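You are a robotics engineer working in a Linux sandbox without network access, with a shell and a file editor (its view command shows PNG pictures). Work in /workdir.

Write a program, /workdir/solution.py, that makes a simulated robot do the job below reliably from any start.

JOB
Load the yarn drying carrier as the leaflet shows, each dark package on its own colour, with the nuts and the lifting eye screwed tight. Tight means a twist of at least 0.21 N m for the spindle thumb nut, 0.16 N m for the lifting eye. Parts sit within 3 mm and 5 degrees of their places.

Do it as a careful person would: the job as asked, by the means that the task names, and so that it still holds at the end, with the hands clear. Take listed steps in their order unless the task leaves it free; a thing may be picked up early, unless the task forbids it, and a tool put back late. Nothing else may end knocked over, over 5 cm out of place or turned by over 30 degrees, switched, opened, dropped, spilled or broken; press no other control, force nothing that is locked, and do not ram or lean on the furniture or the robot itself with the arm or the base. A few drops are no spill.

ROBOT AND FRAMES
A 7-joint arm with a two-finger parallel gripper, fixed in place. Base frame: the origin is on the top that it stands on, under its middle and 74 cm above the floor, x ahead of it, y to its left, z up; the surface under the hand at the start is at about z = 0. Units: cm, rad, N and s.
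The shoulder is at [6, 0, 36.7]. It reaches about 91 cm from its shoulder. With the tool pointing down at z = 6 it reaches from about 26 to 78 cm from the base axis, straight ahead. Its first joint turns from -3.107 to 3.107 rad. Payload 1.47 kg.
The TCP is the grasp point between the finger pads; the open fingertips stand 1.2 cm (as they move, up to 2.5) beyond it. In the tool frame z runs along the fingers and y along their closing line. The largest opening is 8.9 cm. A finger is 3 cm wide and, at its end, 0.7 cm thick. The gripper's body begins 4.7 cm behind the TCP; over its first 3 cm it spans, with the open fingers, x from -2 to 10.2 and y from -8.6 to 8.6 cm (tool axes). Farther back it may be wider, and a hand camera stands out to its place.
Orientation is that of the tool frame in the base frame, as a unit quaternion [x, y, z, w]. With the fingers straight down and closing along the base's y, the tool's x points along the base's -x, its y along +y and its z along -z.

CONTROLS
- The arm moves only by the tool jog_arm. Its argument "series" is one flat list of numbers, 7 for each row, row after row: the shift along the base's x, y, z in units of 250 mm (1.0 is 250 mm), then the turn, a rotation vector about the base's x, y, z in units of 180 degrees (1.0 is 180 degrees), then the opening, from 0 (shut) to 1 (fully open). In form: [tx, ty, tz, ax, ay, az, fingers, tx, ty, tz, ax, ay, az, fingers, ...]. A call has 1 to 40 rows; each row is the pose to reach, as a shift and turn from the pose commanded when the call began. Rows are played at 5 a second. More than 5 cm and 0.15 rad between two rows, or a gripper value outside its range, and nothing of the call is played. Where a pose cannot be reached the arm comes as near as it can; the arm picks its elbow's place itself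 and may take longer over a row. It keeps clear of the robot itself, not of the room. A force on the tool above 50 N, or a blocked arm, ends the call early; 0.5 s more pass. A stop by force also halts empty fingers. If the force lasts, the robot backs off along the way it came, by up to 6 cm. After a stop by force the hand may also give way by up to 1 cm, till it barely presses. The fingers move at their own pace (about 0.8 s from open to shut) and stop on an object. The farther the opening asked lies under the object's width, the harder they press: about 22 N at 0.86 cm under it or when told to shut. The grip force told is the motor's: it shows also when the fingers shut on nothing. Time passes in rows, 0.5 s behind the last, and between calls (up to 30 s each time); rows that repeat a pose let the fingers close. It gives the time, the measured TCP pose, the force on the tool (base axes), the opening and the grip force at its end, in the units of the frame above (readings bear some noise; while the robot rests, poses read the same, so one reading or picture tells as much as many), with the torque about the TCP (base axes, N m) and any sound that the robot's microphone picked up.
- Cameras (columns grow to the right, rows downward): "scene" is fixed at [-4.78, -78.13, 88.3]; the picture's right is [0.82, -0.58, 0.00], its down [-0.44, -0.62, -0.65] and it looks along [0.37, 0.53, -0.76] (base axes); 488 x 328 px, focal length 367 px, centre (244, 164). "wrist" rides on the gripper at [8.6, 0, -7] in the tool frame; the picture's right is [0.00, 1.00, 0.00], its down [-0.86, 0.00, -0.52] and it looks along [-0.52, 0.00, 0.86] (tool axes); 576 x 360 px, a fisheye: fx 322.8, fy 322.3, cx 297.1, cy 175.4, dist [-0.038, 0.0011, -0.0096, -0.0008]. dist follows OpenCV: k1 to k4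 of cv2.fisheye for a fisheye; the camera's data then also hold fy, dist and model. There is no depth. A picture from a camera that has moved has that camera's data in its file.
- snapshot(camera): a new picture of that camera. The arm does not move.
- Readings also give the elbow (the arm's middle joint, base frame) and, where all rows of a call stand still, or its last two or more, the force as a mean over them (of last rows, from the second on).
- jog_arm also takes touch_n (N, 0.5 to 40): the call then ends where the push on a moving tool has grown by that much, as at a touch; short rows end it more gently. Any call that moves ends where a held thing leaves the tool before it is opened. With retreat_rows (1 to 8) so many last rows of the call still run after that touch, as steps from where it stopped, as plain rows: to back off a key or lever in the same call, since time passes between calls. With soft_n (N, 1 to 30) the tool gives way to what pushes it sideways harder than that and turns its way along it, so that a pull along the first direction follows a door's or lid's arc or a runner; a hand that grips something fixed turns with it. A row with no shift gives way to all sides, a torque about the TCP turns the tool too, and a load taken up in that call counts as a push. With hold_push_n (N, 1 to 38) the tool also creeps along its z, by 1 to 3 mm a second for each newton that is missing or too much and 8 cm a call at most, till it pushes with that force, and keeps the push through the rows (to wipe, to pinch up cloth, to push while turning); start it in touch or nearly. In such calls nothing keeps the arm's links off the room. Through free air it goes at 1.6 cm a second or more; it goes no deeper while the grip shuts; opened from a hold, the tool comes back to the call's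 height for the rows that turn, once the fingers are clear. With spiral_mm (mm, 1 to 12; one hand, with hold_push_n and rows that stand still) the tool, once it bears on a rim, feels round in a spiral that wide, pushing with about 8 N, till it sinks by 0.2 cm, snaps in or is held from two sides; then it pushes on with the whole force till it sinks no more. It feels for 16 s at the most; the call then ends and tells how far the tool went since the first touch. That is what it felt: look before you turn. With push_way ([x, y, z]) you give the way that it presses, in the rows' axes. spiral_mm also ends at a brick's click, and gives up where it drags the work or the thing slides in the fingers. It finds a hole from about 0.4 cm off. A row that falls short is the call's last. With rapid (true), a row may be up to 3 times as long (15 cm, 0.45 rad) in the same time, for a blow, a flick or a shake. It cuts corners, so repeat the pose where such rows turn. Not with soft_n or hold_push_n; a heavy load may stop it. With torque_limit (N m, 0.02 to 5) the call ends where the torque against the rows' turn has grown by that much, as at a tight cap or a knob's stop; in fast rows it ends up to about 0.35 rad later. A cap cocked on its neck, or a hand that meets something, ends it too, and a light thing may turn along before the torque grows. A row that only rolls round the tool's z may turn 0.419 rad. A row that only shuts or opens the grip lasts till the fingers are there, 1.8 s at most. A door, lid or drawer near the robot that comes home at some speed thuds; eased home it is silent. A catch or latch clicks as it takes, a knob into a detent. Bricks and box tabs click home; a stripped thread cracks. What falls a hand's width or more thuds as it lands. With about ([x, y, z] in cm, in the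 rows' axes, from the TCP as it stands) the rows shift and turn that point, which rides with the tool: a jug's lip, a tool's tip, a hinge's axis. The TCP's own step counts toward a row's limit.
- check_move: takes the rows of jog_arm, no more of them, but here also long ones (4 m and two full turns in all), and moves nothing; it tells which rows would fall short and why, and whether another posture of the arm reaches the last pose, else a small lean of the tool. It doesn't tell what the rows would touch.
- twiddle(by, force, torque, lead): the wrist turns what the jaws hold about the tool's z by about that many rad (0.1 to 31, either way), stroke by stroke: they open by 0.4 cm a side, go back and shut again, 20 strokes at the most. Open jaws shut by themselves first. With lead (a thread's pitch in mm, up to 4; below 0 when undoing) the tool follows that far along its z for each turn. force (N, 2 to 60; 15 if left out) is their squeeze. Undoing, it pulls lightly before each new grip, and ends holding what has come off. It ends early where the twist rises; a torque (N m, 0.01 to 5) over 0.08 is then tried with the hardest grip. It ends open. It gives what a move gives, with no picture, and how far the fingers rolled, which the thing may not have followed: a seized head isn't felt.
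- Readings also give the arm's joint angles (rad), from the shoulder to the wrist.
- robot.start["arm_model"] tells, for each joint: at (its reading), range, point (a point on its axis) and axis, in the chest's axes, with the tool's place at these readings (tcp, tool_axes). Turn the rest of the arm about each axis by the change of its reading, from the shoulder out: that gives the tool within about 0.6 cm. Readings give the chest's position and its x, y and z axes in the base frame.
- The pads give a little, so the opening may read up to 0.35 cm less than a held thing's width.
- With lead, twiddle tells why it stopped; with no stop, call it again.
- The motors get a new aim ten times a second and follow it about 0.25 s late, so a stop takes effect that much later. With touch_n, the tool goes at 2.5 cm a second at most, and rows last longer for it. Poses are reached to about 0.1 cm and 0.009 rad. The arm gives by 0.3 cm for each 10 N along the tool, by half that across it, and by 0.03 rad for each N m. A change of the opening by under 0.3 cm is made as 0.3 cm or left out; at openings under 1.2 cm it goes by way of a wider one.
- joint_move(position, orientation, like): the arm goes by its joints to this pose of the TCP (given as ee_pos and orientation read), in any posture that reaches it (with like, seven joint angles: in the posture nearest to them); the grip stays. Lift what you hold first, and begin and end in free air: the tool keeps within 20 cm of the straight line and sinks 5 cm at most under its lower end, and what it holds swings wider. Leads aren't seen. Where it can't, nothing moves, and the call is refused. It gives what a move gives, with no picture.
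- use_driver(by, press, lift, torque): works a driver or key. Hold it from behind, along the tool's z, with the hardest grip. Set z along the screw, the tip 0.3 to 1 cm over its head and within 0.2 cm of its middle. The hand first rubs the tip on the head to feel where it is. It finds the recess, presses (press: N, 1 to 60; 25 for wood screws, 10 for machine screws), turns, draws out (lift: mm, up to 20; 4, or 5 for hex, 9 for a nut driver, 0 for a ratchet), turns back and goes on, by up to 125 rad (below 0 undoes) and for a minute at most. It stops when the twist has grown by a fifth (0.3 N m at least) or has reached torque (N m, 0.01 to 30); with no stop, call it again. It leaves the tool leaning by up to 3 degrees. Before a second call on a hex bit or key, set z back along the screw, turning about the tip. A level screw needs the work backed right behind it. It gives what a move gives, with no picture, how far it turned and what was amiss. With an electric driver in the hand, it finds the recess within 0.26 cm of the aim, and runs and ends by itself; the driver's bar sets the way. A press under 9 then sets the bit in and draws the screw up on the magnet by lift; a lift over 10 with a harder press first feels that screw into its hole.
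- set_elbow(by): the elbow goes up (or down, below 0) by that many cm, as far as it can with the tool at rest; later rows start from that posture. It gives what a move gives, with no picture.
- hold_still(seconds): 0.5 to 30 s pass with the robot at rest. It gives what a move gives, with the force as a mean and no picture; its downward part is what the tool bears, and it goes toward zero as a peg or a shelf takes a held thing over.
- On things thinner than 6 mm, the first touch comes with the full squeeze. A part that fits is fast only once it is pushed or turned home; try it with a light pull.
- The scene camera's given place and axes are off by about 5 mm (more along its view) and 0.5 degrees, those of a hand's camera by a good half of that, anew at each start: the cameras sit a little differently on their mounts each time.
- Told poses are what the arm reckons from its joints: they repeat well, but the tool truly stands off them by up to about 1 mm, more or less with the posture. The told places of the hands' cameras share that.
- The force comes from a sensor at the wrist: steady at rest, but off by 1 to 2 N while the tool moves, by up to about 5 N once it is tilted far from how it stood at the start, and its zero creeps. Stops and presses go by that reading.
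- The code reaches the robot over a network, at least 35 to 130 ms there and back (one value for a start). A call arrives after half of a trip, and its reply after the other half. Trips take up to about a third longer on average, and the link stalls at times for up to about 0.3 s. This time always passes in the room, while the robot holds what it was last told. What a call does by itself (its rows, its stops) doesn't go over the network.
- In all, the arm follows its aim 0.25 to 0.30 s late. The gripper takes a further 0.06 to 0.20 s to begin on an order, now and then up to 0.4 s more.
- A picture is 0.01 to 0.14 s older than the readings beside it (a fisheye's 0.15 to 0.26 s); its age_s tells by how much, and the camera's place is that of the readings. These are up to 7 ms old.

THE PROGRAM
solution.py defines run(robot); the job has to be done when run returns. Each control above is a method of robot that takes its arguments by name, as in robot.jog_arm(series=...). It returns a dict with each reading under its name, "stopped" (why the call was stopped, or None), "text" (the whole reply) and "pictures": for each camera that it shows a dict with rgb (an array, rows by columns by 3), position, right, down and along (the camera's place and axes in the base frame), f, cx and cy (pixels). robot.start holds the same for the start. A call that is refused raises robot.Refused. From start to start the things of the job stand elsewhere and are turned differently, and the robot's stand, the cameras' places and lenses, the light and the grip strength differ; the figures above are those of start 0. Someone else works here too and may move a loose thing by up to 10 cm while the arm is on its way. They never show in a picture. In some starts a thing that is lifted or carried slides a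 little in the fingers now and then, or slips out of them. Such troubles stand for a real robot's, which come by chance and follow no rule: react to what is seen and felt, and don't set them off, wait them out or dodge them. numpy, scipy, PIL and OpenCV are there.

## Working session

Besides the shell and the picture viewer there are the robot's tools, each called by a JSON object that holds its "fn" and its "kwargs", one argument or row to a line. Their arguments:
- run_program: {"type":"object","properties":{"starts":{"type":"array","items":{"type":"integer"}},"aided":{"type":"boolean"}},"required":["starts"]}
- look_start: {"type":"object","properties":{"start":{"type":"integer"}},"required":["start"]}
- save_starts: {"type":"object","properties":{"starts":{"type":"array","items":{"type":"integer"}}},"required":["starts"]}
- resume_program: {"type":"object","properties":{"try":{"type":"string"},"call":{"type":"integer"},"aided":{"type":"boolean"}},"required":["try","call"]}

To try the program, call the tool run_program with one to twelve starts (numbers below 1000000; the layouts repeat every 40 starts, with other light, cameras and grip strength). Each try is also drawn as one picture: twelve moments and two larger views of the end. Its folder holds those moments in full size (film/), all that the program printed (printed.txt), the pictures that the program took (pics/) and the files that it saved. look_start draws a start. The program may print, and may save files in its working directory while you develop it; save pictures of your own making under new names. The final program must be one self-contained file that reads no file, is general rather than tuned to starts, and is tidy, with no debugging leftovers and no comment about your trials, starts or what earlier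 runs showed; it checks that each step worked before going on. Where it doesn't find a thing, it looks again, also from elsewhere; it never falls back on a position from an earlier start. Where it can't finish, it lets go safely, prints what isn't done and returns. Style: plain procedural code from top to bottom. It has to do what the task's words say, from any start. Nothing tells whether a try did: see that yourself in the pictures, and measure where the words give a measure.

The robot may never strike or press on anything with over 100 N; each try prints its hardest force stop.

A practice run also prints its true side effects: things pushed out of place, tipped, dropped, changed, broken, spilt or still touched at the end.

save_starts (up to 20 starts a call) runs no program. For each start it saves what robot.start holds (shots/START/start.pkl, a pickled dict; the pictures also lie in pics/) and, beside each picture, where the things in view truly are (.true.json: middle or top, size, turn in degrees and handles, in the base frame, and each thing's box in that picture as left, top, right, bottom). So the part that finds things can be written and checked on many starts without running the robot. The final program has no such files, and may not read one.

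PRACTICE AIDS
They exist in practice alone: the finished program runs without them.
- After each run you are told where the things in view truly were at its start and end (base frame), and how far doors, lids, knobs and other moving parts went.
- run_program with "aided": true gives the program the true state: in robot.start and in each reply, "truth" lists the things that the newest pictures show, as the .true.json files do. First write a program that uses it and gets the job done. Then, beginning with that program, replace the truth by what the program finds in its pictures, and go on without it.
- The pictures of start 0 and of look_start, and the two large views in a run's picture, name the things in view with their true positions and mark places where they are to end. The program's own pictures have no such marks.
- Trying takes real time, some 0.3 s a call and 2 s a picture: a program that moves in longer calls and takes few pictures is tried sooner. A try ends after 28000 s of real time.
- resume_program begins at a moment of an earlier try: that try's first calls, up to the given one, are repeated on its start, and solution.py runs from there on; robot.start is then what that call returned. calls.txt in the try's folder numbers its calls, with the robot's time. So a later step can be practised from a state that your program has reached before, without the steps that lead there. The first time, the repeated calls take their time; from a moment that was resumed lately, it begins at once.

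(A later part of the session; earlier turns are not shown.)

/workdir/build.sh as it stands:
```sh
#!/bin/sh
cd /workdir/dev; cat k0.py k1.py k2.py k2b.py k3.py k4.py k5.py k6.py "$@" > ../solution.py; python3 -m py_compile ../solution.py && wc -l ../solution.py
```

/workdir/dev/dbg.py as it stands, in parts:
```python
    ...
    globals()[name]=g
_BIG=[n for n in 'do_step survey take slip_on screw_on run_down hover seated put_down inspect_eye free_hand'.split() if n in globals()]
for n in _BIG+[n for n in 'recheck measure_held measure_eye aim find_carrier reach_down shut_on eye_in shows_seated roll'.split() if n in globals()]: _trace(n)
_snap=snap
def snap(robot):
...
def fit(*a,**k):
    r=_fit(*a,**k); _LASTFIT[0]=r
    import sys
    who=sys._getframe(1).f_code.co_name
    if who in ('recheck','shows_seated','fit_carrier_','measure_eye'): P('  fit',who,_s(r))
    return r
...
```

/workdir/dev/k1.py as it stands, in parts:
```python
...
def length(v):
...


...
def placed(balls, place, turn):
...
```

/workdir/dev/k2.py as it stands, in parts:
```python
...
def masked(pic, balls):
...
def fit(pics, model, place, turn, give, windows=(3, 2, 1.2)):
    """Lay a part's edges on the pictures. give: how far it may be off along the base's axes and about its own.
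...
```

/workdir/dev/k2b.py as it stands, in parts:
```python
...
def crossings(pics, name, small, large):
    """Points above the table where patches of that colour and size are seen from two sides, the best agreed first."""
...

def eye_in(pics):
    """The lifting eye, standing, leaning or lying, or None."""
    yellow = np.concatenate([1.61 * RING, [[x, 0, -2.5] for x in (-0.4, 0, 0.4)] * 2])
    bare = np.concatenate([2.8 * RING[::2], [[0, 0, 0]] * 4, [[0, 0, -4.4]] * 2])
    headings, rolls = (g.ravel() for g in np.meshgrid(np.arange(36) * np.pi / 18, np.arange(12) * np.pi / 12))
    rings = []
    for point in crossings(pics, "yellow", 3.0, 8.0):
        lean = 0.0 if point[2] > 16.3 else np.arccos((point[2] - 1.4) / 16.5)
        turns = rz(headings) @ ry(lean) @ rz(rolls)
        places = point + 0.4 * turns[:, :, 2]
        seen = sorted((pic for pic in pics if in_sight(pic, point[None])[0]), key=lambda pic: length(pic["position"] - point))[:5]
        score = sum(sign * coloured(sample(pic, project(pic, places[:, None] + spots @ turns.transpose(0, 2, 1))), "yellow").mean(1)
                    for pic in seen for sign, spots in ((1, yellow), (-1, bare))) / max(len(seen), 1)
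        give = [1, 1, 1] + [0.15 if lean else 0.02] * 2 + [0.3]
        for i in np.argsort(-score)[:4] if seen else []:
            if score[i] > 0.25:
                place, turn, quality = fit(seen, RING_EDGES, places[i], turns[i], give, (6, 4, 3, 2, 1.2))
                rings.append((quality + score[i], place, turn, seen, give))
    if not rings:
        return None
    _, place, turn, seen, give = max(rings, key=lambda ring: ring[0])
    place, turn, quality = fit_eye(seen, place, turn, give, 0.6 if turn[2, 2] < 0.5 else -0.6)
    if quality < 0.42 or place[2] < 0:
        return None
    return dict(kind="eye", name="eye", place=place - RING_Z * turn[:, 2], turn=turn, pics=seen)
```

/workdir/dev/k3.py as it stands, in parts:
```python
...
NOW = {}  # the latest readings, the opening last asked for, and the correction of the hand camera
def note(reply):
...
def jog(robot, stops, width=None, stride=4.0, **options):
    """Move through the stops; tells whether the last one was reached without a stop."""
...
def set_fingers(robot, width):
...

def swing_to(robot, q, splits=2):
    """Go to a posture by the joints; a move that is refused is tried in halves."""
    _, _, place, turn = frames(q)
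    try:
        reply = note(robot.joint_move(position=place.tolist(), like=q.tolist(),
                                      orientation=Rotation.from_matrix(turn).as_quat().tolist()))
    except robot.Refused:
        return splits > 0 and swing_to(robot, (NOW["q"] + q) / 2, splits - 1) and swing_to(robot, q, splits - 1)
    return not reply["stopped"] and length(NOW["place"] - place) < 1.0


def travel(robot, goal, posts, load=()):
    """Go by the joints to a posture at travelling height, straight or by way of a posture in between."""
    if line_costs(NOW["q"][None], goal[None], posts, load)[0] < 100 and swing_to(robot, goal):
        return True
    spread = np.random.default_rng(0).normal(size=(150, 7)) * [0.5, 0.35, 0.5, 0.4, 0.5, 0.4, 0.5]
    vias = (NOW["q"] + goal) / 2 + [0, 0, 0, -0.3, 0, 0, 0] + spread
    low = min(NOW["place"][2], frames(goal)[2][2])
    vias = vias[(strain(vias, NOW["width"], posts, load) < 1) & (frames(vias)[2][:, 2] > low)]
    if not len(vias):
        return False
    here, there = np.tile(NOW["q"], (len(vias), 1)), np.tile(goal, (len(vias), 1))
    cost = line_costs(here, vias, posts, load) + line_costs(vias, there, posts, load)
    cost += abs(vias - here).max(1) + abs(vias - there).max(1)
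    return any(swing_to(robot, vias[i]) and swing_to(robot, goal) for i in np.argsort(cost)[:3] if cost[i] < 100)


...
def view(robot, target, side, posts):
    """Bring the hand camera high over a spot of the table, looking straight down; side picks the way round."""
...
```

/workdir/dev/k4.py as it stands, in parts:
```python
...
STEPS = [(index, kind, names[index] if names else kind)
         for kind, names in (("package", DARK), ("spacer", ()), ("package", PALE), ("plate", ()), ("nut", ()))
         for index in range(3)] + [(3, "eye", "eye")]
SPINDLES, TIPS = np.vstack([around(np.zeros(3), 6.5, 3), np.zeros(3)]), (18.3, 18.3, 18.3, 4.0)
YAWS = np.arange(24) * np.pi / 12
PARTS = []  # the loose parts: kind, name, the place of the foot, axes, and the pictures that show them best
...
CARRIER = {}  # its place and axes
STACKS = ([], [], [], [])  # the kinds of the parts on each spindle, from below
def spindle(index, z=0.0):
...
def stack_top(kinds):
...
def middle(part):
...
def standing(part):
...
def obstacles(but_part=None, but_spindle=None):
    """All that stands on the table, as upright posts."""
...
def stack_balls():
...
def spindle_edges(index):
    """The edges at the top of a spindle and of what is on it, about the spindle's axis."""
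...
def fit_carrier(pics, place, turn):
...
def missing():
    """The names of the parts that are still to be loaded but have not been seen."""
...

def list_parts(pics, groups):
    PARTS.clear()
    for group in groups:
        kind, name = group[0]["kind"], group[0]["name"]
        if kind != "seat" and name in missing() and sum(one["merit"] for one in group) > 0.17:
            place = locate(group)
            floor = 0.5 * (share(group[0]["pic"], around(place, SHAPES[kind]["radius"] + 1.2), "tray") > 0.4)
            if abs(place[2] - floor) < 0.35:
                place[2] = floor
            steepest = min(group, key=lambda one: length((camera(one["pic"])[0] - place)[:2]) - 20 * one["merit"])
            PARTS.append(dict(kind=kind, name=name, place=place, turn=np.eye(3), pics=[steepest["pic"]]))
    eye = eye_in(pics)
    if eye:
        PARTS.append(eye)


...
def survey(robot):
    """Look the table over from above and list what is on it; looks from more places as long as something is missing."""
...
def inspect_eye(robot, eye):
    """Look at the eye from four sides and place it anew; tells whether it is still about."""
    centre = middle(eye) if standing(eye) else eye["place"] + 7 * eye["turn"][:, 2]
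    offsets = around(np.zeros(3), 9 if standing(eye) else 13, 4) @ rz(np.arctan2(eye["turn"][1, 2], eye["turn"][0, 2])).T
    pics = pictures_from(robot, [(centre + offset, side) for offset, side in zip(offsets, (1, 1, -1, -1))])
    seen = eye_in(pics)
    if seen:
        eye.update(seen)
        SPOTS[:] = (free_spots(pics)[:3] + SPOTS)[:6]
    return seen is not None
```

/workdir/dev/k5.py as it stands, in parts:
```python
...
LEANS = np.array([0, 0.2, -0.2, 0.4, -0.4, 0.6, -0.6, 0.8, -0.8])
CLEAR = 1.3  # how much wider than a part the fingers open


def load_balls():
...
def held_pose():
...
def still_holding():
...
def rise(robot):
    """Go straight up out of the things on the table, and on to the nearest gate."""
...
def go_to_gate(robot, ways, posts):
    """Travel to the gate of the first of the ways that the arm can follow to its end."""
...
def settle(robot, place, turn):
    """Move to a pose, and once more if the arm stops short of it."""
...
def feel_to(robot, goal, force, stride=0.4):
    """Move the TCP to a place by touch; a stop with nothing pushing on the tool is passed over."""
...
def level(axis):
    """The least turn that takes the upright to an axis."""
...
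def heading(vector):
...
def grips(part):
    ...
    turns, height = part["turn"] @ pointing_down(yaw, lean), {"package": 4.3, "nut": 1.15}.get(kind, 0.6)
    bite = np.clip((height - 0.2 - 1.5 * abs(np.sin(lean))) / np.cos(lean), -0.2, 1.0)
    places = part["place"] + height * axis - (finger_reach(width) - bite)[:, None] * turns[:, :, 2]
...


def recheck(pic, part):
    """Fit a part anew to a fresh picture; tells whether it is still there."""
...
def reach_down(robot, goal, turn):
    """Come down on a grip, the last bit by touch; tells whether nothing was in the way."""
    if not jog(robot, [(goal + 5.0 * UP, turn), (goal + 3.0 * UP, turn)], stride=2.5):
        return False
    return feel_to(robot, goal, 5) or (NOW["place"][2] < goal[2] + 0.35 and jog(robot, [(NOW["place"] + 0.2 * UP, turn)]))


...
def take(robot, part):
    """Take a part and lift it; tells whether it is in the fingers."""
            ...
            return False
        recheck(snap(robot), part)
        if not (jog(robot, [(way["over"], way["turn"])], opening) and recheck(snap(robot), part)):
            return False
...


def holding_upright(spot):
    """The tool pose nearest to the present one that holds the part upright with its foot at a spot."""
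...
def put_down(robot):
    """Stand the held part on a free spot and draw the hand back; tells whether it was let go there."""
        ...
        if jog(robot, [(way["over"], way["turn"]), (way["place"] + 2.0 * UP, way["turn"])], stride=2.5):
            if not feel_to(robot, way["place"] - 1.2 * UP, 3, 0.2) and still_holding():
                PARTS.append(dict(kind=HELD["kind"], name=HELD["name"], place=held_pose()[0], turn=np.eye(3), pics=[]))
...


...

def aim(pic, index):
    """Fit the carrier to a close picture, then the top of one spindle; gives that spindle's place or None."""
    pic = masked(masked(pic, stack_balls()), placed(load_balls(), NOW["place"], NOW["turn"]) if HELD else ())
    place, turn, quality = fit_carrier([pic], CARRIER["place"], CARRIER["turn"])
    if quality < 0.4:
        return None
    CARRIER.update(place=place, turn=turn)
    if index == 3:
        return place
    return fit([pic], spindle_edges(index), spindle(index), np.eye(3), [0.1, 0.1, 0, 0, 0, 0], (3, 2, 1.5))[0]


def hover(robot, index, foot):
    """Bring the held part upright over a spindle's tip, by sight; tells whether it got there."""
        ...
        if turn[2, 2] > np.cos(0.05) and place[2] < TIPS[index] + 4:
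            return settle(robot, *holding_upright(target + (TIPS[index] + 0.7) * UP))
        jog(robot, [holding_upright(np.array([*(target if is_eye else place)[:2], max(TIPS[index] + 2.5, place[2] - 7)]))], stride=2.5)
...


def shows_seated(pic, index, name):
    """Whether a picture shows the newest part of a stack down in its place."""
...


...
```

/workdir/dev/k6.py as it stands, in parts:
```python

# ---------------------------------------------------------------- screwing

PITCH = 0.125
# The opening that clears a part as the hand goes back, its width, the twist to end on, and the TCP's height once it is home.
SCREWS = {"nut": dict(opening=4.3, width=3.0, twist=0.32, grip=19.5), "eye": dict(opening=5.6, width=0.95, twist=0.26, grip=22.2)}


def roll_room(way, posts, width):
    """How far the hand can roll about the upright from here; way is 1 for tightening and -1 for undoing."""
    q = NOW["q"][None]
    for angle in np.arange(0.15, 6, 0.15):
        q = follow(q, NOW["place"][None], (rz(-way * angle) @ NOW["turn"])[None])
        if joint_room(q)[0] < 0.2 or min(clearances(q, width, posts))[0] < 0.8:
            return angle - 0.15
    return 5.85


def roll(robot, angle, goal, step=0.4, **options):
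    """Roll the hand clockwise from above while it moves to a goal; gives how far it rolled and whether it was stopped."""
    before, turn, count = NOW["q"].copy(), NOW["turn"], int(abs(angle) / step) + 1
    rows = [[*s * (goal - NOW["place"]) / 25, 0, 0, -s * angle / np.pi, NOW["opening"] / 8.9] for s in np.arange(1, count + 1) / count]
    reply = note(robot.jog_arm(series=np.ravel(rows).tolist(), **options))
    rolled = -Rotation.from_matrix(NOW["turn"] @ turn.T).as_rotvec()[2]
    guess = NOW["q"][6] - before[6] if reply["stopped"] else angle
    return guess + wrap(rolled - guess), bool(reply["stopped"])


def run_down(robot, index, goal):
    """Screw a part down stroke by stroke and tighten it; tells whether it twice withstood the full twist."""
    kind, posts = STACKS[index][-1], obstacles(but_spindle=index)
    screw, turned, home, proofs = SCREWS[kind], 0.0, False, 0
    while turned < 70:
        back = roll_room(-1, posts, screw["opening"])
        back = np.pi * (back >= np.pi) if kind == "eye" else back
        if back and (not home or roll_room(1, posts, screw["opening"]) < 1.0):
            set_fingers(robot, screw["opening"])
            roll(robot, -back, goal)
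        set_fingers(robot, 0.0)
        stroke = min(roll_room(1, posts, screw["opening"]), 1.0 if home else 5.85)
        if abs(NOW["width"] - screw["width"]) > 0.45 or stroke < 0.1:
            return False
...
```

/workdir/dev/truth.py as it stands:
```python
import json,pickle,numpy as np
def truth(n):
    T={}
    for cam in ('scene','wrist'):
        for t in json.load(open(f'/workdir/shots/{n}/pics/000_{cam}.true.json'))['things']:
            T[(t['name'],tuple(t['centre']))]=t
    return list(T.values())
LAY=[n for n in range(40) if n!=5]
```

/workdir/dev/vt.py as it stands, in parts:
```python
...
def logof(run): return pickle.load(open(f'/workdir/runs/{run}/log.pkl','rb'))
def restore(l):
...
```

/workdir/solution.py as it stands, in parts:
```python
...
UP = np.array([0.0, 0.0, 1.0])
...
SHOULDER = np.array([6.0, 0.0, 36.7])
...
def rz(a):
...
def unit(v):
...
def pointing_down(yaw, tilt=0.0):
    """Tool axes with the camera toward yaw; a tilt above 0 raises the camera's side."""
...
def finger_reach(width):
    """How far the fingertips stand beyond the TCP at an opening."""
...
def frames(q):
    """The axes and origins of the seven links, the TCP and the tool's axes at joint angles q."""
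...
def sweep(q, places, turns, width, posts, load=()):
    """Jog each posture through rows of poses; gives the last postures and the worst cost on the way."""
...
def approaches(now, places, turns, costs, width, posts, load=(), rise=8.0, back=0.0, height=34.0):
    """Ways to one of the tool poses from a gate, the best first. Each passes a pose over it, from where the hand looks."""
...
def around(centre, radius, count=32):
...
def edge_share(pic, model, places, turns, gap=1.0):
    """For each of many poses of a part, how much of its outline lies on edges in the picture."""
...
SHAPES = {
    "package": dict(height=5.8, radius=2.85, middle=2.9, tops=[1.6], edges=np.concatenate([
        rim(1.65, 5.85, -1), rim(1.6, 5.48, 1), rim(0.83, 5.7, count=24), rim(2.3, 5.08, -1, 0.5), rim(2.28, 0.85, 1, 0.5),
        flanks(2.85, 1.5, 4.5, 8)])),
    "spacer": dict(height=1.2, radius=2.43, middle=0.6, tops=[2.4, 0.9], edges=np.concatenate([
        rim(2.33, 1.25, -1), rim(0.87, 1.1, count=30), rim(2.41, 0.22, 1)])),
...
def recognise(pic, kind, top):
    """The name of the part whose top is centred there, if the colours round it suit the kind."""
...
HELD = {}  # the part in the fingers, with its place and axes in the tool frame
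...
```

View /workdir/start0/pics/000_scene.png

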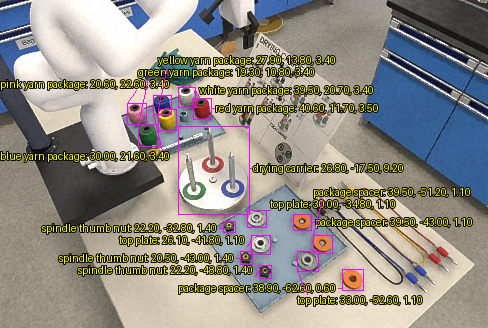

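```bash
cd /workdir; ls runs/019_start3; grep '^ *@' runs/019_start3/trace.txt | cut -c1-250 | head -24; grep -n twiddle runs/019_start15/trace.txt | cut -c1-400 | tail -8; tail -5 runs/019_start3/calls.txt | cut -c1-200
```

```text
calls.txt
film
film.png
log.pkl
pics
printed.txt
solution.py
trace.txt
 @@ (0, 0) {'soft_n': 1, 'touch_n': 7} from [19.   19.26 21.46]
 @ down t 116.9 p [18.93 19.28 14.59] lean [-0.16 -0.33] yaw 2.88 F [-0.3, 0.2, -0.3] T [-0.03, -0.05, 0.01] w 4.68 q [ 0.99 -0.44 -0.01  3.07 -0.01  0.52 -1.89] None
 @ still t 118.0 p [18.94 19.3  14.61] lean [-0.16 -0.33] yaw 2.88 F [-0.2, 0.3, -0.4] T [-0.05, -0.03, 0.01] w 4.68 q [ 0.99 -0.44 -0.01  3.07 -0.01  0.52 -1.89] None
 @ carrier ([25.4, 19.8], -85.0) [([19.0, 19.2, 20.6], 0), ([38.9, -7.2, 1.1], 0), ([26.0, -27.5, 0.6], 0)]
 @@ (0.25, 0) {'soft_n': 1, 'touch_n': 7} from [18.76 19.25 21.5 ]
 @ down t 128.9 p [18.82 19.22 14.42] lean [-0.16 -0.33] yaw 2.88 F [-0.1, 0.3, -0.8] T [-0.02, -0.09, 0.01] w 4.68 q [ 0.99 -0.43 -0.02  3.08 -0.02  0.51 -1.89] None
 @ still t 129.9 p [18.82 19.23 14.44] lean [-0.16 -0.33] yaw 2.88 F [-0.3, 0.3, -0.7] T [-0.06, -0.06, 0.01] w 4.68 q [ 0.99 -0.43 -0.02  3.08 -0.01  0.51 -1.89] None
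 @ carrier ([25.4, 19.8], -85.0) [([18.9, 19.2, 20.6], 0), ([38.9, -7.2, 1.1], 0), ([26.0, -27.5, 0.6], 0)]
 @@ (0, 0.25) {'soft_n': 1, 'touch_n': 7} from [19.05 19.46 21.47]
 @ down t 139.2 p [19.01 19.43 18.67] lean [-0.17 -0.44] yaw 2.88 F [-0.4, -1.3, -0.2] T [-0.01, -0.04, 0.01] w 4.68 q [ 1.   -0.62 -0.02  3.02 -0.02  0.74 -1.89] stopped in row 9: the force on the tool changed by as much a
 @ down t 140.2 p [18.98 19.4  18.62] lean [-0.16 -0.33] yaw 2.88 F [-0.2, -0.9, -0.4] T [-0.03, 0.04, 0.01] w 4.68 q [ 1.   -0.62 -0.02  3.03 -0.02  0.74 -1.89] stopped in row 3: the force on the tool changed by as much a
 @ still t 141.2 p [18.98 19.41 18.62] lean [-0.16 -0.33] yaw 2.88 F [0.0, -0.8, -0.5] T [-0.03, 0.05, 0.01] w 4.68 q [ 1.   -0.62 -0.02  3.03 -0.02  0.74 -1.89] None
 @ carrier ([25.4, 19.8], -85.0) [([19.0, 19.2, 20.6], 1), ([38.9, -7.2, 1.1], 0), ([26.0, -27.5, 0.6], 0)]
 @@ (-0.25, 0) {'soft_n': 2} from [19.19 19.23 21.42]
 @ down t 150.6 p [18.88 19.19 14.54] lean [-0.42 -0.52] yaw 2.88 F [0.5, 0.4, -0.4] T [-0.03, 0.0, 0.0] w 4.68 q [ 1.   -0.44 -0.03  3.07 -0.02  0.52 -1.89] None
 @ still t 151.7 p [18.88 19.19 14.55] lean [-0.4  -0.41] yaw 2.88 F [0.0, 0.2, -0.4] T [-0.01, -0.02, 0.0] w 4.68 q [ 1.   -0.44 -0.03  3.07 -0.02  0.52 -1.89] None
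 @ carrier ([25.4, 19.8], -85.0) [([19.0, 19.2, 20.6], 2), ([38.9, -7.2, 1.1], 0), ([26.0, -27.5, 0.6], 0)]
 @@ (0, -0.25) {'soft_n': 2} from [18.97 19.1  21.53]
 @ down t 162.8 p [18.94 19.14 14.45] lean [ 0.05 -0.47] yaw 2.88 F [-0.1, 0.6, -0.6] T [0.01, -0.07, 0.01] w 4.68 q [ 1.   -0.44 -0.03  3.08 -0.04  0.51 -1.87] None
 @ still t 163.9 p [18.94 19.14 14.46] lean [ 0.05 -0.47] yaw 2.88 F [-0.1, 0.1, -0.6] T [0.04, -0.03, 0.01] w 4.68 q [ 1.   -0.44 -0.03  3.08 -0.04  0.51 -1.87] None
 @ carrier ([25.4, 19.8], -85.0) [([19.0, 19.1, 20.6], 2), ([38.9, -7.2, 1.1], 0), ([26.0, -27.5, 0.6], 0)]
 @@ (0.25, 0) {'hold_push_n': 4, 'spiral_mm': 4, 'push_way': [0, 0, -1]} from [18.78 19.33 21.47]
 @ spiral t 181.3 p [18.85 19.26 13.65] lean [-0.21  0.14] yaw 2.88 F [-0.4, 0.0, -0.8] T [0.0, -0.06, 0.01] w 4.68 q [ 1.01 -0.39 -0.04  3.08 -0.03  0.45 -1.88] stopped in row 5: the force on the tool passed its limit at 
 @ still t 182.3 p [18.86 19.28 13.66] lean [-0.08  0.24] yaw 2.88 F [-0.1, -0.3, -0.7] T [0.04, -0.01, 0.01] w 4.68 q [ 1.01 -0.39 -0.04  3.08 -0.03  0.45 -1.88] None
138: #149 twiddle {'by': 15, 'lead': 1.25, 'torque': 0.3} p [42.23 17.83 20.37] w 4.47 F [0.3, 0.1, 0.3] T [-0.01, 0.05, -0.01]  {'fingers rolled': 14.992, 'strokes': 6} 6
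149: #150 twiddle {'by': 15, 'lead': 1.25, 'torque': 0.3} p [42.05 17.95 20.31] w 4.59 F [0.3, 0.2, 0.4] T [-0.02, 0.04, 0.0]  {'fingers rolled': 14.992, 'strokes': 6} 6
160: #151 twiddle {'by': 15, 'lead': 1.25, 'torque': 0.3} p [42.16 17.93 20.23] w 4.68 F [0.4, 0.2, 0.4] T [-0.04, 0.07, -0.01] STOP the twist at the wrist rose to the torque asked for {'fingers rolled': 7.313, 'strokes': 5} the twist at the wrist rose to the torque asked for
250: #240 twiddle {'by': 15, 'lead': 1.25, 'torque': 0.3, 'force': 6} p [53.46 16.95 20.13] w 4.47 F [0.4, 0.0, 0.6] T [-0.01, 0.05, 0.01]  {'fingers rolled': 14.992, 'strokes': 6} 6
261: #241 twiddle {'by': 15, 'lead': 1.25, 'torque': 0.3, 'force': 6} p [53.45 16.98 19.84] w 4.47 F [0.3, 0.0, 0.3] T [0.01, 0.03, 0.02]  {'fingers rolled': 14.992, 'strokes': 6} 6
272: #242 twiddle {'by': 15, 'lead': 1.25, 'torque': 0.3, 'force': 6} p [53.47 16.97 19.56] w 4.53 F [0.4, 0.0, 0.2] T [-0.01, 0.06, 0.0] STOP the twist at the wrist rose to the torque asked for {'fingers rolled': 7.313, 'strokes': 5} the twist at the wrist rose to the torque asked for
244 760.2 s twiddle
245 761.0 s jog_arm
246 762.7 s jog_arm
247 763.8 s hold_still
248 763.8 s snapshot
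```

```bash
cd /workdir; grep -c . runs/018_*/trace.txt; grep -E "do_step|survey" runs/018_start54/trace.txt | cut -c1-120 | head -60; tail -40 runs/018_start54/trace.txt | cut -c1-250
```

```text
runs/018_start0/trace.txt:491
runs/018_start10/trace.txt:726
runs/018_start12/trace.txt:588
runs/018_start15/trace.txt:767
runs/018_start3/trace.txt:465
runs/018_start41/trace.txt:405
runs/018_start48/trace.txt:775
runs/018_start54/trace.txt:541
 > survey  t=1
 < survey  = True
 > do_step 0 package green t=65
 < do_step  = True
 > do_step 1 package blue t=124
 < do_step  = True
 > do_step 2 package red t=167
 < do_step  = True
 > do_step 0 spacer spacer t=210
 < do_step  = True
 > do_step 1 spacer spacer t=243
 < do_step  = True
 > do_step 2 spacer spacer t=276
 < do_step  = True
 > do_step 0 package yellow t=312
 < do_step  = True
 > do_step 1 package white t=344
 < do_step  = True
 > do_step 2 package pink t=380
 < do_step  = True
 > do_step 0 plate plate t=416
  > survey  t=444
  < survey  = True
 < do_step  = True
 > do_step 1 plate plate t=548
 < do_step  = True
 > do_step 2 plate plate t=582
 < do_step  = True
 > do_step 0 nut nut t=614
 < do_step  = False
    < roll -5.85 = (-5.84, False)
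    #449 jog_arm {'torque_limit': 0.14} p [34.38 -8.62 19.59] w 2.95 F [-14.4, -8.9, 5.6] T [-0.32, 0.02, -0.01]   
    < roll 5.85 0.40 = (5.85, False)
    < roll -5.85 = (-5.85, False)
    #453 jog_arm {'torque_limit': 0.14} p [34.62 -8.74 19.68] w 2.95 F [-12.5, -12.3, 7.1] T [-0.21, 0.2, 0.0]   
    < roll 5.85 0.25 = (5.85, False)
    < roll -5.85 = (-5.85, False)
    #457 jog_arm {'torque_limit': 0.14} p [34.83 -8.78 19.46] w 2.95 F [-5.2, -13.3, 2.2] T [-0.01, 0.05, 0.06]   
    < roll 5.85 0.25 = (5.84, False)
    < roll -5.85 = (-5.86, False)
    #461 jog_arm {'torque_limit': 0.14} p [34.49 -8.76 19.51] w 2.95 F [-7.8, -12.5, 2.6] T [-0.18, 0.19, 0.03]   
    < roll 5.85 0.25 = (5.85, False)
    < roll -5.85 = (-5.85, False)
    #465 jog_arm {'torque_limit': 0.14} p [34.67 -8.68 19.26] w 2.95 F [-3.3, -10.9, -2.2] T [-0.04, -0.05, 0.1]   
    < roll 5.85 0.25 = (5.85, False)
    < roll -5.85 = (-5.85, False)
    #469 jog_arm {'torque_limit': 0.14} p [34.17 -8.52 19.49] w 3.0 F [-0.7, -0.7, 0.0] T [-0.09, 0.04, -0.15] STOP stopped in row 16: the torque grew by the amount asked; the commanded pose is now the measured one {'stopped in row 16': 'the torque g
    < roll 5.85 0.25 = (3.61, True)
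    #471 jog_arm {'torque_limit': 0.32} p [34.18 -8.52 19.49] w 3.0 F [-2.8, 0.8, 2.6] T [0.03, -0.32, -0.2] STOP stopped in row 3: the torque grew by the amount asked; the commanded pose is now the measured one {'stopped in row 3': 'the torque grew 
    < roll 1.00 0.05 = (0.07, True)
    #473 jog_arm {'torque_limit': 0.32} p [34.18 -8.52 19.49] w 3.0 F [-3.4, 0.7, 2.9] T [0.0, -0.21, -0.32] STOP stopped in row 2: the torque grew by the amount asked; the commanded pose is now the measured one {'stopped in row 2': 'the torque grew 
    < roll 1.00 0.05 = (0.02, True)
   < run_down  = True
   > seated 0 nut t=772
    snap 80 [32.3  -5.68 25.44]
      fit shows_seated ([35.13 -8.69 17.11], z[-0. -0.  1.], 0.41)
    < shows_seated { } 0 nut = False
    snap 81 [ 29.15 -16.41  34.57]
    < aim { } 0 = [35.19 -8.7  -0.  ]
      fit shows_seated ([35.   -8.56 17.03], z[-0.  0.  1.], 0.50)
    < shows_seated { } 0 nut = False
    snap 82 [34.43  0.94 34.59]
    < aim { } 0 = [35.17 -8.79 -0.  ]
      fit shows_seated ([35.19 -8.58 16.8 ], z[0. 0. 1.], 0.41)
    < shows_seated { } 0 nut = False
   < seated  = False
  < screw_on  = False
  > free_hand  t=785
  < free_hand  = True
 < do_step  = False
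```

```bash
cd /workdir; grep -B2 "< aim .*None" runs/018_*/trace.txt runs/019_*/trace.txt | grep -E "snap|aim" | cut -c1-140; grep -h "torque_limit" runs/01[67]_*/trace.txt runs/01[67]_*/printed.txt 2>/dev/null | cut -c1-200 | tail -5; cat > dev/t4.py <<'E'
from vt import *
for run in ['018_start54','018_start15','018_start10','018_start3','018_start12','018_start48']:
    L=logof(run); o=[]
    for i,l in enumerate(L):
        if l['held'] and l['p'][2]<30 and l['carrier']:
            pic=restore(l); index=int(np.argmin([length((spindle(k)-l['p'])[:2]) for k in range(3)]))
            if length((spindle(index)-l['p'])[:2])>8: continue
            pic=masked(masked(pic,stack_balls()),placed(load_balls(),NOW['place'],NOW['turn']))
            q=fit_carrier([pic],CARRIER['place'],CARRIER['turn'])[2]
            own=fit([pic],spindle_edges(index),spindle(index),np.eye(3),[.3,.3,0,0,0,0],(6,4,2,1.5))[2]
            off=fit([pic],spindle_edges(index),spindle(index)+[2.5,1.5,0],np.eye(3),[.3,.3,0,0,0,0],(6,4,2,1.5))[2]
            qo=fit_carrier([pic],CARRIER['place']+[2.5,1.5,0],CARRIER['turn'])[2]
            o.append('%s%d:%.2f/%.2f|%.2f/%.2f'%(HELD['kind'][:2],index,q,own,qo,off))
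    print(run,*o)
E
python3 dev/t4.py
```

```text
runs/018_start0/trace.txt:    < aim { } 0 = None
 #96 jog_arm {'torque_limit': 0.25} p [24.39 22.56 21.32] w 1.59 F [2.6, 2.2, 0.3] T [-0.08, -0.2, 0.04]   
 #100 jog_arm {'torque_limit': 0.25} p [24.39 22.57 21.29] w 1.55 F [2.3, 2.8, 0.4] T [-0.03, -0.08, 0.04]   
 #106 jog_arm {'torque_limit': 0.25} p [24.38 22.55 21.22] w 1.55 F [2.7, 2.5, 0.3] T [-0.08, -0.07, 0.03]   
 #110 jog_arm {'torque_limit': 0.25} p [24.38 22.57 21.2 ] w 1.55 F [2.8, 2.9, 0.2] T [-0.05, -0.07, 0.02]   
 #114 jog_arm {'torque_limit': 0.25} p [24.25 22.61 21.1 ] w 1.59 F [-2.4, 1.0, 1.0] T [0.0, 0.06, 0.07] STOP stopped in row 7: the torque grew by the amount asked; the commanded pose is now the measu
018_start54 pa0:0.69/0.73|0.18/0.13 pa1:0.74/0.72|0.19/0.28 pa2:0.70/0.72|0.13/0.21 sp0:0.74/0.69|0.22/0.24 sp1:0.64/0.59|0.17/0.19 sp2:0.72/0.68|0.17/0.23 pa0:0.69/0.66|0.19/0.24 pa1:0.71/0.63|0.19/0.35 pa2:0.72/0.71|0.18/0.20 pl0:0.71/0.62|0.18/0.23 pl1:0.67/0.63|0.15/0.17 pl2:0.70/0.65|0.17/0.19 nu0:0.69/0.66|0.22/0.18
018_start15 pa0:0.73/0.73|0.22/0.21 pa1:0.71/0.77|0.24/0.23 pa2:0.70/0.73|0.22/0.27 sp0:0.70/0.66|0.22/0.16 sp1:0.71/0.68|0.22/0.20 sp2:0.70/0.65|0.18/0.22 pa0:0.69/0.69|0.20/0.22 pa1:0.68/0.59|0.21/0.15 pa2:0.74/0.68|0.20/0.25 pl0:0.66/0.70|0.17/0.18 pl1:0.69/0.66|0.24/0.24 pl2:0.71/0.64|0.22/0.21 nu0:0.68/0.61|0.21/0.22 nu1:0.67/0.63|0.21/0.27
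018_start10 pa0:0.76/0.73|0.25/0.22 pa1:0.71/0.69|0.24/0.25 pa2:0.72/0.71|0.22/0.32 sp0:0.64/0.59|0.20/0.24 sp1:0.72/0.65|0.20/0.21 sp2:0.68/0.64|0.20/0.18 pa0:0.74/0.71|0.21/0.20 pa1:0.75/0.70|0.17/0.18 pa2:0.69/0.66|0.23/0.29 pa2:0.71/0.58|0.21/0.26 pl0:0.62/0.56|0.29/0.30 pl1:0.70/0.63|0.21/0.20 pl2:0.68/0.61|0.25/0.25 nu0:0.69/0.64|0.26/0.32 nu1:0.65/0.65|0.22/0.19
018_start3 pa0:0.75/0.73|0.22/0.14 pa1:0.73/0.72|0.19/0.15 pa2:0.73/0.71|0.21/0.22 pa2:0.73/0.68|0.19/0.29 sp0:0.75/0.73|0.18/0.16 sp1:0.73/0.69|0.18/0.17 sp2:0.70/0.66|0.24/0.27 pa0:0.68/0.69|0.23/0.27 pa1:0.71/0.68|0.19/0.13 pa2:0.76/0.68|0.20/0.18 pl0:0.74/0.66|0.25/0.26 pl1:0.64/0.60|0.17/0.11 pl2:0.70/0.71|0.20/0.13 nu0:0.74/0.70|0.31/0.26
018_start12 pa0:0.75/0.71|0.23/0.20 pa1:0.74/0.72|0.22/0.15 pa2:0.70/0.72|0.22/0.27 sp0:0.68/0.61|0.15/0.12 sp1:0.66/0.68|0.20/0.12 sp2:0.67/0.65|0.18/0.16 pa0:0.75/0.70|0.19/0.14 pa1:0.71/0.66|0.18/0.12 pa2:0.70/0.68|0.18/0.21 pl0:0.66/0.61|0.19/0.18 pl1:0.68/0.69|0.22/0.22 pl2:0.64/0.68|0.23/0.23
018_start48 pa0:0.73/0.73|0.20/0.15 pa0:0.75/0.68|0.18/0.15 pa1:0.71/0.74|0.20/0.19 pa2:0.71/0.74|0.21/0.24 sp0:0.70/0.69|0.16/0.11 sp1:0.75/0.68|0.18/0.13 sp2:0.69/0.65|0.23/0.21 pa0:0.69/0.68|0.17/0.16 pa1:0.72/0.68|0.19/0.15 pa2:0.68/0.65|0.19/0.17 pl0:0.69/0.59|0.24/0.22 pl1:0.67/0.60|0.19/0.13 pl1:0.67/0.61|0.19/0.13 pl1:0.68/0.63|0.17/0.20
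```

```bash
cd /workdir/dev; cp k3.py k5.py k6.py k2b.py k4.py old/ ; python3 - <<'E'
import re
def sub(f,a,b,cnt=1):
    s=open(f).read(); assert a in s,(f,a); open(f,'w').write(s.replace(a,b,cnt))
def fn(f,name,new):
    s=open(f).read(); m=re.search(r'^def %s\(.*?(?=^\S|\Z)'%name,s,re.S|re.M); 
    i=s.index('def %s('%name); m=re.compile(r'\n\n\n(?=\S)|\n\n(?=\S)|\Z').search(s,i)
    open(f,'w').write(s[:i]+new.strip('\n')+s[m.start():] if m.group() else s[:i]+new.strip('\n')+'\n')
fn('k3.py','swing_to','''
def swing_to(robot, q, splits=2):
    """Go to a posture by the joints; a move that is refused is tried in halves."""
    _, _, place, turn = frames(q)
    try:
        reply = note(robot.joint_move(position=place.tolist(), like=q.tolist(),
                                      orientation=Rotation.from_matrix(turn).as_quat().tolist()))
    except robot.Refused:
        return splits > 0 and swing_to(robot, (NOW["q"] + q) / 2, splits - 1) and swing_to(robot, q, splits - 1)
    return not reply["stopped"] and length(NOW["place"] - place) < 1.0


def carry_to(robot, q, posts, load):
    """Go to a posture; a load is taken along the tool's way at an even pace where jogging can follow that way."""
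    _, _, places, turns = frames(np.linspace(NOW["q"], q, int(abs(q - NOW["q"]).max() / 0.1) + 2)[1:])
    if len(load) and sweep(NOW["q"][None], places[:, None], turns[:, None], NOW["width"], posts, load)[1][0] < 100:
        stops = list(zip(places, turns))
        if all(jog(robot, stops[i:i + 10], stride=4.5) for i in range(0, len(stops), 10)) and abs(NOW["q"] - q).max() < 0.15:
            return True
    return swing_to(robot, q)
''')
sub('k3.py','< 100 and swing_to(robot, goal):','< 100 and carry_to(robot, goal, posts, load):')
sub('k3.py','return any(swing_to(robot, vias[i]) and swing_to(robot, goal) for i in np.argsort(cost)[:3] if cost[i] < 100)',
 'return any(carry_to(robot, vias[i], posts, load) and carry_to(robot, goal, posts, load) for i in np.argsort(cost)[:3] if cost[i] < 100)')
fn('k5.py','feel_to','''
def lower_to(robot, z, force, stride=0.4, **options):
    """Lower the TCP by touch; tells whether it got there. A stop is a touch only if the hand gets no farther from there."""
    turn = NOW["turn"]
    for _ in range(5):
        before = NOW["place"]
        if jog(robot, [(np.array([*before[:2], z]), turn)], stride=stride, touch_n=force, **options):
            return True
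        if before[2] - NOW["place"][2] < 0.15 or (HELD and not still_holding()):
            break
    return False
''')
sub('k5.py','feel_to(robot, goal, 5) or','lower_to(robot, goal[2], 5) or')
sub('k5.py','if not jog(robot, [(goal + 5.0 * UP, turn), (goal + 3.0 * UP, turn)], stride=2.5):','if not (jog(robot, [(goal + 5.0 * UP, turn)], stride=2.5) and settle(robot, goal + 3.0 * UP, turn)):')
sub('k5.py','feel_to(robot, way["place"] - 1.2 * UP, 3, 0.2)','lower_to(robot, way["place"][2] - 1.2, 3, 0.2)')
sub('k5.py','(height - 0.2 - 1.5','(height - 0.1 - 1.5')
sub('k5.py','        recheck(snap(robot), part)\n        if not (jog','        if not (jog')
fn('k5.py','aim','''
def aim(pic, index):
    """Fit the carrier to a close picture, then the top of one spindle; gives that spindle's place or None."""
    pic = masked(masked(pic, stack_balls()), placed(load_balls(), NOW["place"], NOW["turn"]) if HELD else ())
    place, turn, quality = fit_carrier([pic], CARRIER["place"], CARRIER["turn"])
    if quality > 0.4:
        CARRIER.update(place=place, turn=turn)
        return place if index == 3 else fit([pic], spindle_edges(index), spindle(index), np.eye(3), [0.1, 0.1, 0, 0, 0, 0], (3, 2, 1.5))[0]
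    if index == 3:
        return None
    place, _, quality = fit([pic], spindle_edges(index), spindle(index), np.eye(3), [0.3, 0.3, 0, 0, 0, 0], (6, 4, 2, 1.5))
    return place if quality > 0.45 else None
''')
sub('k5.py','def hover(robot, index, foot):','def hover(robot, index, foot, offset=0.0):')
sub('k5.py','holding_upright(target + (TIPS[index] + 0.7) * UP)','holding_upright(target + offset + (TIPS[index] + 0.7) * UP)')
s=open('k5.py').read(); i=s.index('def shows_seated'); 
open('k5.py','w').write(s[:i]+'''def shows_on(pic, index, name, loose=0.0):
    """Whether a picture shows the newest part of a stack in its place, or up to a loose height above it."""
    kind, foot = STACKS[index][-1], spindle(index, stack_top(STACKS[index][:-1]) + loose / 2)
    if kind == "eye":
        turns = rz(YAWS[:12])
        turn = turns[edge_share(pic, SHAPES[kind]["edges"], foot, turns, 3.0).argmax()]
        place, _, quality = fit([pic], SHAPES[kind]["edges"], foot, turn, [0.3, 0.3, 0.3, 0, 0, 0.2], (8, 6, 4, 3, 2))
        return quality > 0.35 and abs(place[2] - foot[2]) < 0.7
    if kind != "nut":
        pic = masked(pic, [[*spindle(index, z), 0.8] for z in np.arange(stack_top(STACKS[index]) + 1.5, TIPS[index], 0.8)])
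    place, _, quality = fit([pic], SHAPES[kind]["edges"], foot, np.eye(3), [0.15, 0.15, 0.3, 0, 0, 0], (5, 3, 2, 1.5))
    return quality > 0.4 and abs(place[2] - foot[2]) < 0.45 + loose / 2 and recognise(pic, kind, place + SHAPES[kind]["height"] * UP) == name


def seen_from_above(robot, index, name, loose=0.0):
    """Look from two sides whether the newest part of a stack is in its place."""
    for side in (1, -1):
        if view(robot, spindle(index) + rz(heading(spindle(index) - SHOULDER)) @ [0, 5 * side, 0], side, obstacles()):
            pic = snap(robot)
            aim(pic, index)
            if shows_on(pic, index, name, loose):
                return True
    return False


def seated(robot, index, name):
    """Draw the hand up and look whether the newest part is in its place."""
    turn, up = NOW["turn"], np.array([*NOW["place"][:2], max(NOW["place"][2] + 5, 23)])
    jog(robot, [(up, turn), (up + UP - 3.5 * unit(turn[:, 0] * [1, 1, 0]), turn)])
    good = shows_on(snap(robot), index, name)
    rise(robot)
    return good or seen_from_above(robot, index, name)


def come_over(robot, index, z, width, yaws=YAWS):
    """Bring the empty hand upright down on a spindle's axis by touch; tells whether it began to come down there."""
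    places, posts = np.tile(spindle(index, z), (len(yaws), 1)), obstacles(but_spindle=index)
    ways = approaches(NOW["q"], places, pointing_down(yaws), 0 * yaws, width, posts, rise=max(24 - z, 5), lone=True)
    way = go_to_gate(robot, ways, obstacles())
    if way is None or not (jog(robot, [(way["over"], way["turn"])], width) and settle(robot, way["over"] - UP, way["turn"])):
        return False
    lower_to(robot, z, 8)
    return True


def slip_on(robot, index):
    """Slide the held part down a spindle as far as the hand can follow, and let go; tells whether it is in its place."""
    kind, name = HELD["kind"], HELD["name"]
    foot = max(stack_top(STACKS[index]) + 0.15, LOWEST + HELD["place"] @ HELD["turn"][:, 2])
    for offset in [0.0, *around(np.zeros(3), 0.3, 4)]:
        if not hover(robot, index, foot, offset):
            return False
        above, goal = NOW["place"][2], max(NOW["place"][2] + foot - held_pose()[0][2], LOWEST)
        if lower_to(robot, goal, 14, soft_n=1.5) or NOW["place"][2] < goal + 0.5 or not still_holding():
            break
        jog(robot, [(np.array([*NOW["place"][:2], above + 1]), NOW["turn"])], stride=0.6, soft_n=1.5)
        rise(robot)
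    else:
        return False
    set_fingers(robot, HELD["width"] + CLEAR)
    HELD.clear()
    STACKS[index].append(kind)
    if seated(robot, index, name):
        return True
    pressed = come_over(robot, index, max(stack_top(STACKS[index]) + finger_reach(2.2) + 0.2, LOWEST), 2.2)
    if pressed and seated(robot, index, name):
        return True
    STACKS[index].pop()
    return False
'''.replace(', lone=True',''))
sub('k5.py','CLEAR = 1.3  # how much wider than a part the fingers open','CLEAR = 1.3  # how much wider than a part the fingers open\nLOWEST = 14.0  # the TCP\'s least height over a spindle, whose tip would meet the palm')
open('k6.py','w').write('''

# ---------------------------------------------------------------- screwing

NUT_TWIST, EYE_TWIST = 0.3, 0.26  # N m
NUT_OPENING, EYE_OPENING = 4.4, 5.6  # these clear the part as the hand goes back
NUT_GRIP, EYE_GRIP = 20.2, 22.5  # the TCP's height for a part at the start of its thread
TRAVEL = 0.8  # how far a part sinks as it is screwed home


def tighten_nut(robot):
    """Run down the nut that stands between the fingers; tells whether it twice withstood the full twist."""
    proofs = 0
    for _ in range(6):
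        reply = note(robot.twiddle(by=31 if not proofs else 3, lead=1.25, torque=NUT_TWIST))
        if NOW["width"] < 3.3:
            break
        proofs = proofs + 1 if "rose to the torque" in reply["text"] else 0
        if proofs == 2:
            break
    set_fingers(robot, NUT_OPENING)
    return proofs == 2


def roll(robot, angle, step, **options):
    """Roll the hand on the spot, clockwise from above; tells whether the twist stopped it."""
    count = int(abs(angle) / step) + 1
    rows = [[0, 0, 0, 0, 0, -s * angle / np.pi, NOW["opening"] / 8.9] for s in np.arange(1, count + 1) / count]
    return bool(note(robot.jog_arm(series=np.ravel(rows).tolist(), **options))["stopped"])


def tighten_eye(robot):
    """Run down the eye that stands between the fingers, by half turns; tells whether it twice withstood the full twist."""
    home, proofs, centre = False, 0, NOW["place"]
    for _ in range(30):
        if NOW["q"][6] > (2.2 if home else 1.0):
            set_fingers(robot, EYE_OPENING)
            roll(robot, -np.pi, 0.4)
            jog(robot, [(np.array([*centre[:2], EYE_GRIP]), level(-NOW["turn"][:, 2]).T @ NOW["turn"])])
        set_fingers(robot, 0.0)
        if abs(NOW["width"] - 0.95) > 0.45:
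            break
        before = NOW["place"]
        if home:
            home = roll(robot, 0.7, 0.05, torque_limit=EYE_TWIST)
            proofs = proofs + 1 if home else 0
            if proofs == 2:
                break
            set_fingers(robot, 2.0)
        else:
            home = roll(robot, 1.6 - NOW["q"][6], 0.25, torque_limit=0.12, soft_n=2)
            centre = (before + NOW["place"]) / 2
    set_fingers(robot, EYE_OPENING)
    return proofs == 2


def tighten(robot, index, yaws):
    """Screw tight the nut or eye that stands on its thread; tells whether it is tight in its place.

    Unless the hand is upright round the part already, it first comes down on it with the camera toward one of the yaws."""
    is_eye = index == 3
    there = length(NOW["place"] - spindle(index, EYE_GRIP if is_eye else NUT_GRIP)) < 1.0 and NOW["turn"][2, 2] < -np.cos(0.1)
    for _ in range(3):
        if there:
            jog(robot, [(np.array([*NOW["place"][:2], EYE_GRIP if is_eye else NUT_GRIP]), level(-NOW["turn"][:, 2]).T @ NOW["turn"])])
        elif not (rise(robot) and come_over(robot, index, *((EYE_GRIP, EYE_OPENING) if is_eye else (NUT_GRIP, NUT_OPENING)), yaws)):
            return False
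        tight, there = (tighten_eye if is_eye else tighten_nut)(robot), False
        yaws = heading(NOW["turn"][:, 0]) + (np.array([0, np.pi]) if is_eye else YAWS)
        if seated(robot, index, STACKS[index][-1]) and tight:
            return True
    return False


def screw_on(robot, index):
    """Set the held nut or eye on its thread and screw it tight; tells whether it is tight in its place."""
    kind = HELD["kind"]
    if not hover(robot, index, stack_top(STACKS[index])):
        return False
    lower_to(robot, NOW["place"][2] - 1.9, 3, 0.2, soft_n=1.5)
    if still_holding() and held_pose()[0][2] > TIPS[index] - 0.35:
        note(robot.jog_arm(series=[0.0] * 35, hold_push_n=5, spiral_mm=3, push_way=[0, 0, -1]))
    if not still_holding() or held_pose()[0][2] > TIPS[index] - 0.25:
        return False
    if kind == "nut":
        CARRIER["place"] = CARRIER["place"] + (held_pose()[0] - spindle(index)) * [1, 1, 0]
    HELD.clear()
    STACKS[index].append(kind)
    set_fingers(robot, EYE_OPENING if kind == "eye" else NUT_OPENING)
    if tighten(robot, index, heading(NOW["turn"][:, 0]) + (np.array([0, np.pi]) if kind == "eye" else YAWS)):
        return True
    STACKS[index].pop()
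    return False


# ---------------------------------------------------------------- the job

def fetch(robot, part):
    """Take a part so that it can be loaded; one that lies is first stood up on a free spot."""
    if part["kind"] == "eye" and not inspect_eye(robot, part):
        return False
    if standing(part):
        return take(robot, part)
    if not (take(robot, part) and put_down(robot)):
        return False
    part = PARTS[-1]
    return (part["kind"] != "eye" or inspect_eye(robot, part)) and standing(part) and take(robot, part)


def free_hand(robot):
    """Get the hand empty and up out of the way; tells whether it is empty."""
    if not still_holding():
        HELD.clear()
    rise(robot)
    if HELD and not put_down(robot) and still_holding():
        return False
    HELD.clear()
    set_fingers(robot, 8.9)
    return True


def on_after_all(robot, index, kind, name):
    """After a setback, look whether the part has got onto its spindle nevertheless, and finish it if so."""
    STACKS[index].append(kind)
    if kind not in ("nut", "eye"):
        done = seen_from_above(robot, index, name)
    else:
        done = seen_from_above(robot, index, name, TRAVEL) and tighten(robot, index, YAWS)
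    if not done:
        STACKS[index].pop()
    return done


def do_step(robot, index, kind, name):
    """Load one part; after a setback the table is looked over anew and the step begins again."""
    for attempt in range(6):
        parts = [part for part in PARTS if part["name"] == name]
        if parts and fetch(robot, parts[attempt % len(parts)]) and (screw_on if kind in ("nut", "eye") else slip_on)(robot, index):
            return True
        if not (free_hand(robot) and survey(robot)):
            break
        if name in missing() and on_after_all(robot, index, kind, name):
            return True
    return False


def run(robot):
    note(robot.start)
    NOW["opening"] = 8.9
    rise(robot)
    if not survey(robot):
        print("Not done: the carrier was not found, so nothing is loaded.")
        return
    for number, step in enumerate(STEPS):
        if not do_step(robot, *step):
            print("Not done:", ", ".join(name for _, _, name in STEPS[number:]))
            return
    print("The carrier is loaded and tight.")
''')
sub('k2b.py','def eye_in(pics):\n    """The lifting eye, standing, leaning or lying, or None."""','def eye_in(pics, yarn):\n    """The lifting eye, standing, leaning or lying, or None. yarn: the middles of things that are yellow too."""')
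sub('k2b.py','    for point in crossings(pics, "yellow", 3.0, 8.0):\n','    for point in crossings(pics, "yellow", 3.0, 8.0):\n        if any(length(point - other) < 3.4 for other in yarn):\n            continue\n')
sub('k4.py','eye = eye_in(pics)','eye = eye_in(pics, yellow_yarn())')
sub('k4.py','seen = eye_in(pics)','seen = eye_in(pics, yellow_yarn())')
sub('k4.py','def list_parts(','''def yellow_yarn():
    return [middle(part) for part in PARTS if part["name"] == "yellow"] + ([spindle(0, 13.5)] if len(STACKS[0]) > 2 else [])


def list_parts(''')
sub('dbg.py',"'do_step survey take slip_on screw_on run_down hover seated put_down inspect_eye free_hand'","'do_step survey take slip_on screw_on tighten tighten_eye hover seated put_down inspect_eye free_hand come_over on_after_all seen_from_above'")
sub('dbg.py',"eye_in shows_seated roll'","eye_in shows_on tighten_nut'")
sub('dbg.py',"('recheck','shows_seated',","('recheck','shows_on',")
E
sed -n '/^def swing_to/,/^def snap/p' k3.py; sed -n '/^def settle/,/^def level/p' k5.py; cd ..; ./build.sh dbg.py; python3 -m pyflakes solution.py 2>&1 | head
```

```text
def swing_to(robot, q, splits=2):
    """Go to a posture by the joints; a move that is refused is tried in halves."""
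    _, _, place, turn = frames(q)
    try:
        reply = note(robot.joint_move(position=place.tolist(), like=q.tolist(),
                                      orientation=Rotation.from_matrix(turn).as_quat().tolist()))
    except robot.Refused:
        return splits > 0 and swing_to(robot, (NOW["q"] + q) / 2, splits - 1) and swing_to(robot, q, splits - 1)
    return not reply["stopped"] and length(NOW["place"] - place) < 1.0


def carry_to(robot, q, posts, load):
    """Go to a posture; a load is taken along the tool's way at an even pace where jogging can follow that way."""
    _, _, places, turns = frames(np.linspace(NOW["q"], q, int(abs(q - NOW["q"]).max() / 0.1) + 2)[1:])
    if len(load) and sweep(NOW["q"][None], places[:, None], turns[:, None], NOW["width"], posts, load)[1][0] < 100:
        stops = list(zip(places, turns))
        if all(jog(robot, stops[i:i + 10], stride=4.5) for i in range(0, len(stops), 10)) and abs(NOW["q"] - q).max() < 0.15:
            return True
    return swing_to(robot, q)


def travel(robot, goal, posts, load=()):
    """Go by the joints to a posture at travelling height, straight or by way of a posture in between."""
    if line_costs(NOW["q"][None], goal[None], posts, load)[0] < 100 and carry_to(robot, goal, posts, load):
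        return True
    spread = np.random.default_rng(0).normal(size=(150, 7)) * [0.5, 0.35, 0.5, 0.4, 0.5, 0.4, 0.5]
    vias = (NOW["q"] + goal) / 2 + [0, 0, 0, -0.3, 0, 0, 0] + spread
    low = min(NOW["place"][2], frames(goal)[2][2])
    vias = vias[(strain(vias, NOW["width"], posts, load) < 1) & (frames(vias)[2][:, 2] > low)]
    if not len(vias):
        return False
    here, there = np.tile(NOW["q"], (len(vias), 1)), np.tile(goal, (len(vias), 1))
    cost = line_costs(here, vias, posts, load) + line_costs(vias, there, posts, load)
    cost += abs(vias - here).max(1) + abs(vias - there).max(1)
    return any(carry_to(robot, vias[i], posts, load) and carry_to(robot, goal, posts, load) for i in np.argsort(cost)[:3] if cost[i] < 100)


def snap(robot):
def settle(robot, place, turn):
    """Move to a pose, and once more if the arm stops short of it."""
    reached = jog(robot, [(place, turn)], stride=2.0)
    if reached and length((NOW["place"] - place)[:2]) > 0.05:
        reached = jog(robot, [(place, turn)])
    return reached


def lower_to(robot, z, force, stride=0.4, **options):
    """Lower the TCP by touch; tells whether it got there. A stop is a touch only if the hand gets no farther from there."""
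    turn = NOW["turn"]
    for _ in range(5):
        before = NOW["place"]
        if jog(robot, [(np.array([*before[:2], z]), turn)], stride=stride, touch_n=force, **options):
            return True
        if before[2] - NOW["place"][2] < 0.15 or (HELD and not still_holding()):
            break
    return False


def level(axis):
1449 ../solution.py
python3.13: No module named pyflakes
```

```bash
cd /workdir; sed -i 's/stops\[i:i + 10\], stride=4.5) for i in range(0, len(stops), 10)/stops[i:i + 8], stride=4.5) for i in range(0, len(stops), 8)/' dev/k3.py; cat > dev/e5.py <<'E'

def run(robot):
    note(robot.start); NOW['opening']=8.9; rise(robot); survey(robot)
    parts=[p for p in PARTS if p['name']=='eye']
    ok=bool(parts) and fetch(robot,parts[0]) and screw_on(robot,3)
    print('eye',ok)
    if not ok: free_hand(robot)
E
./build.sh e5.py dbg.py
```

```text
1456 ../solution.py
```

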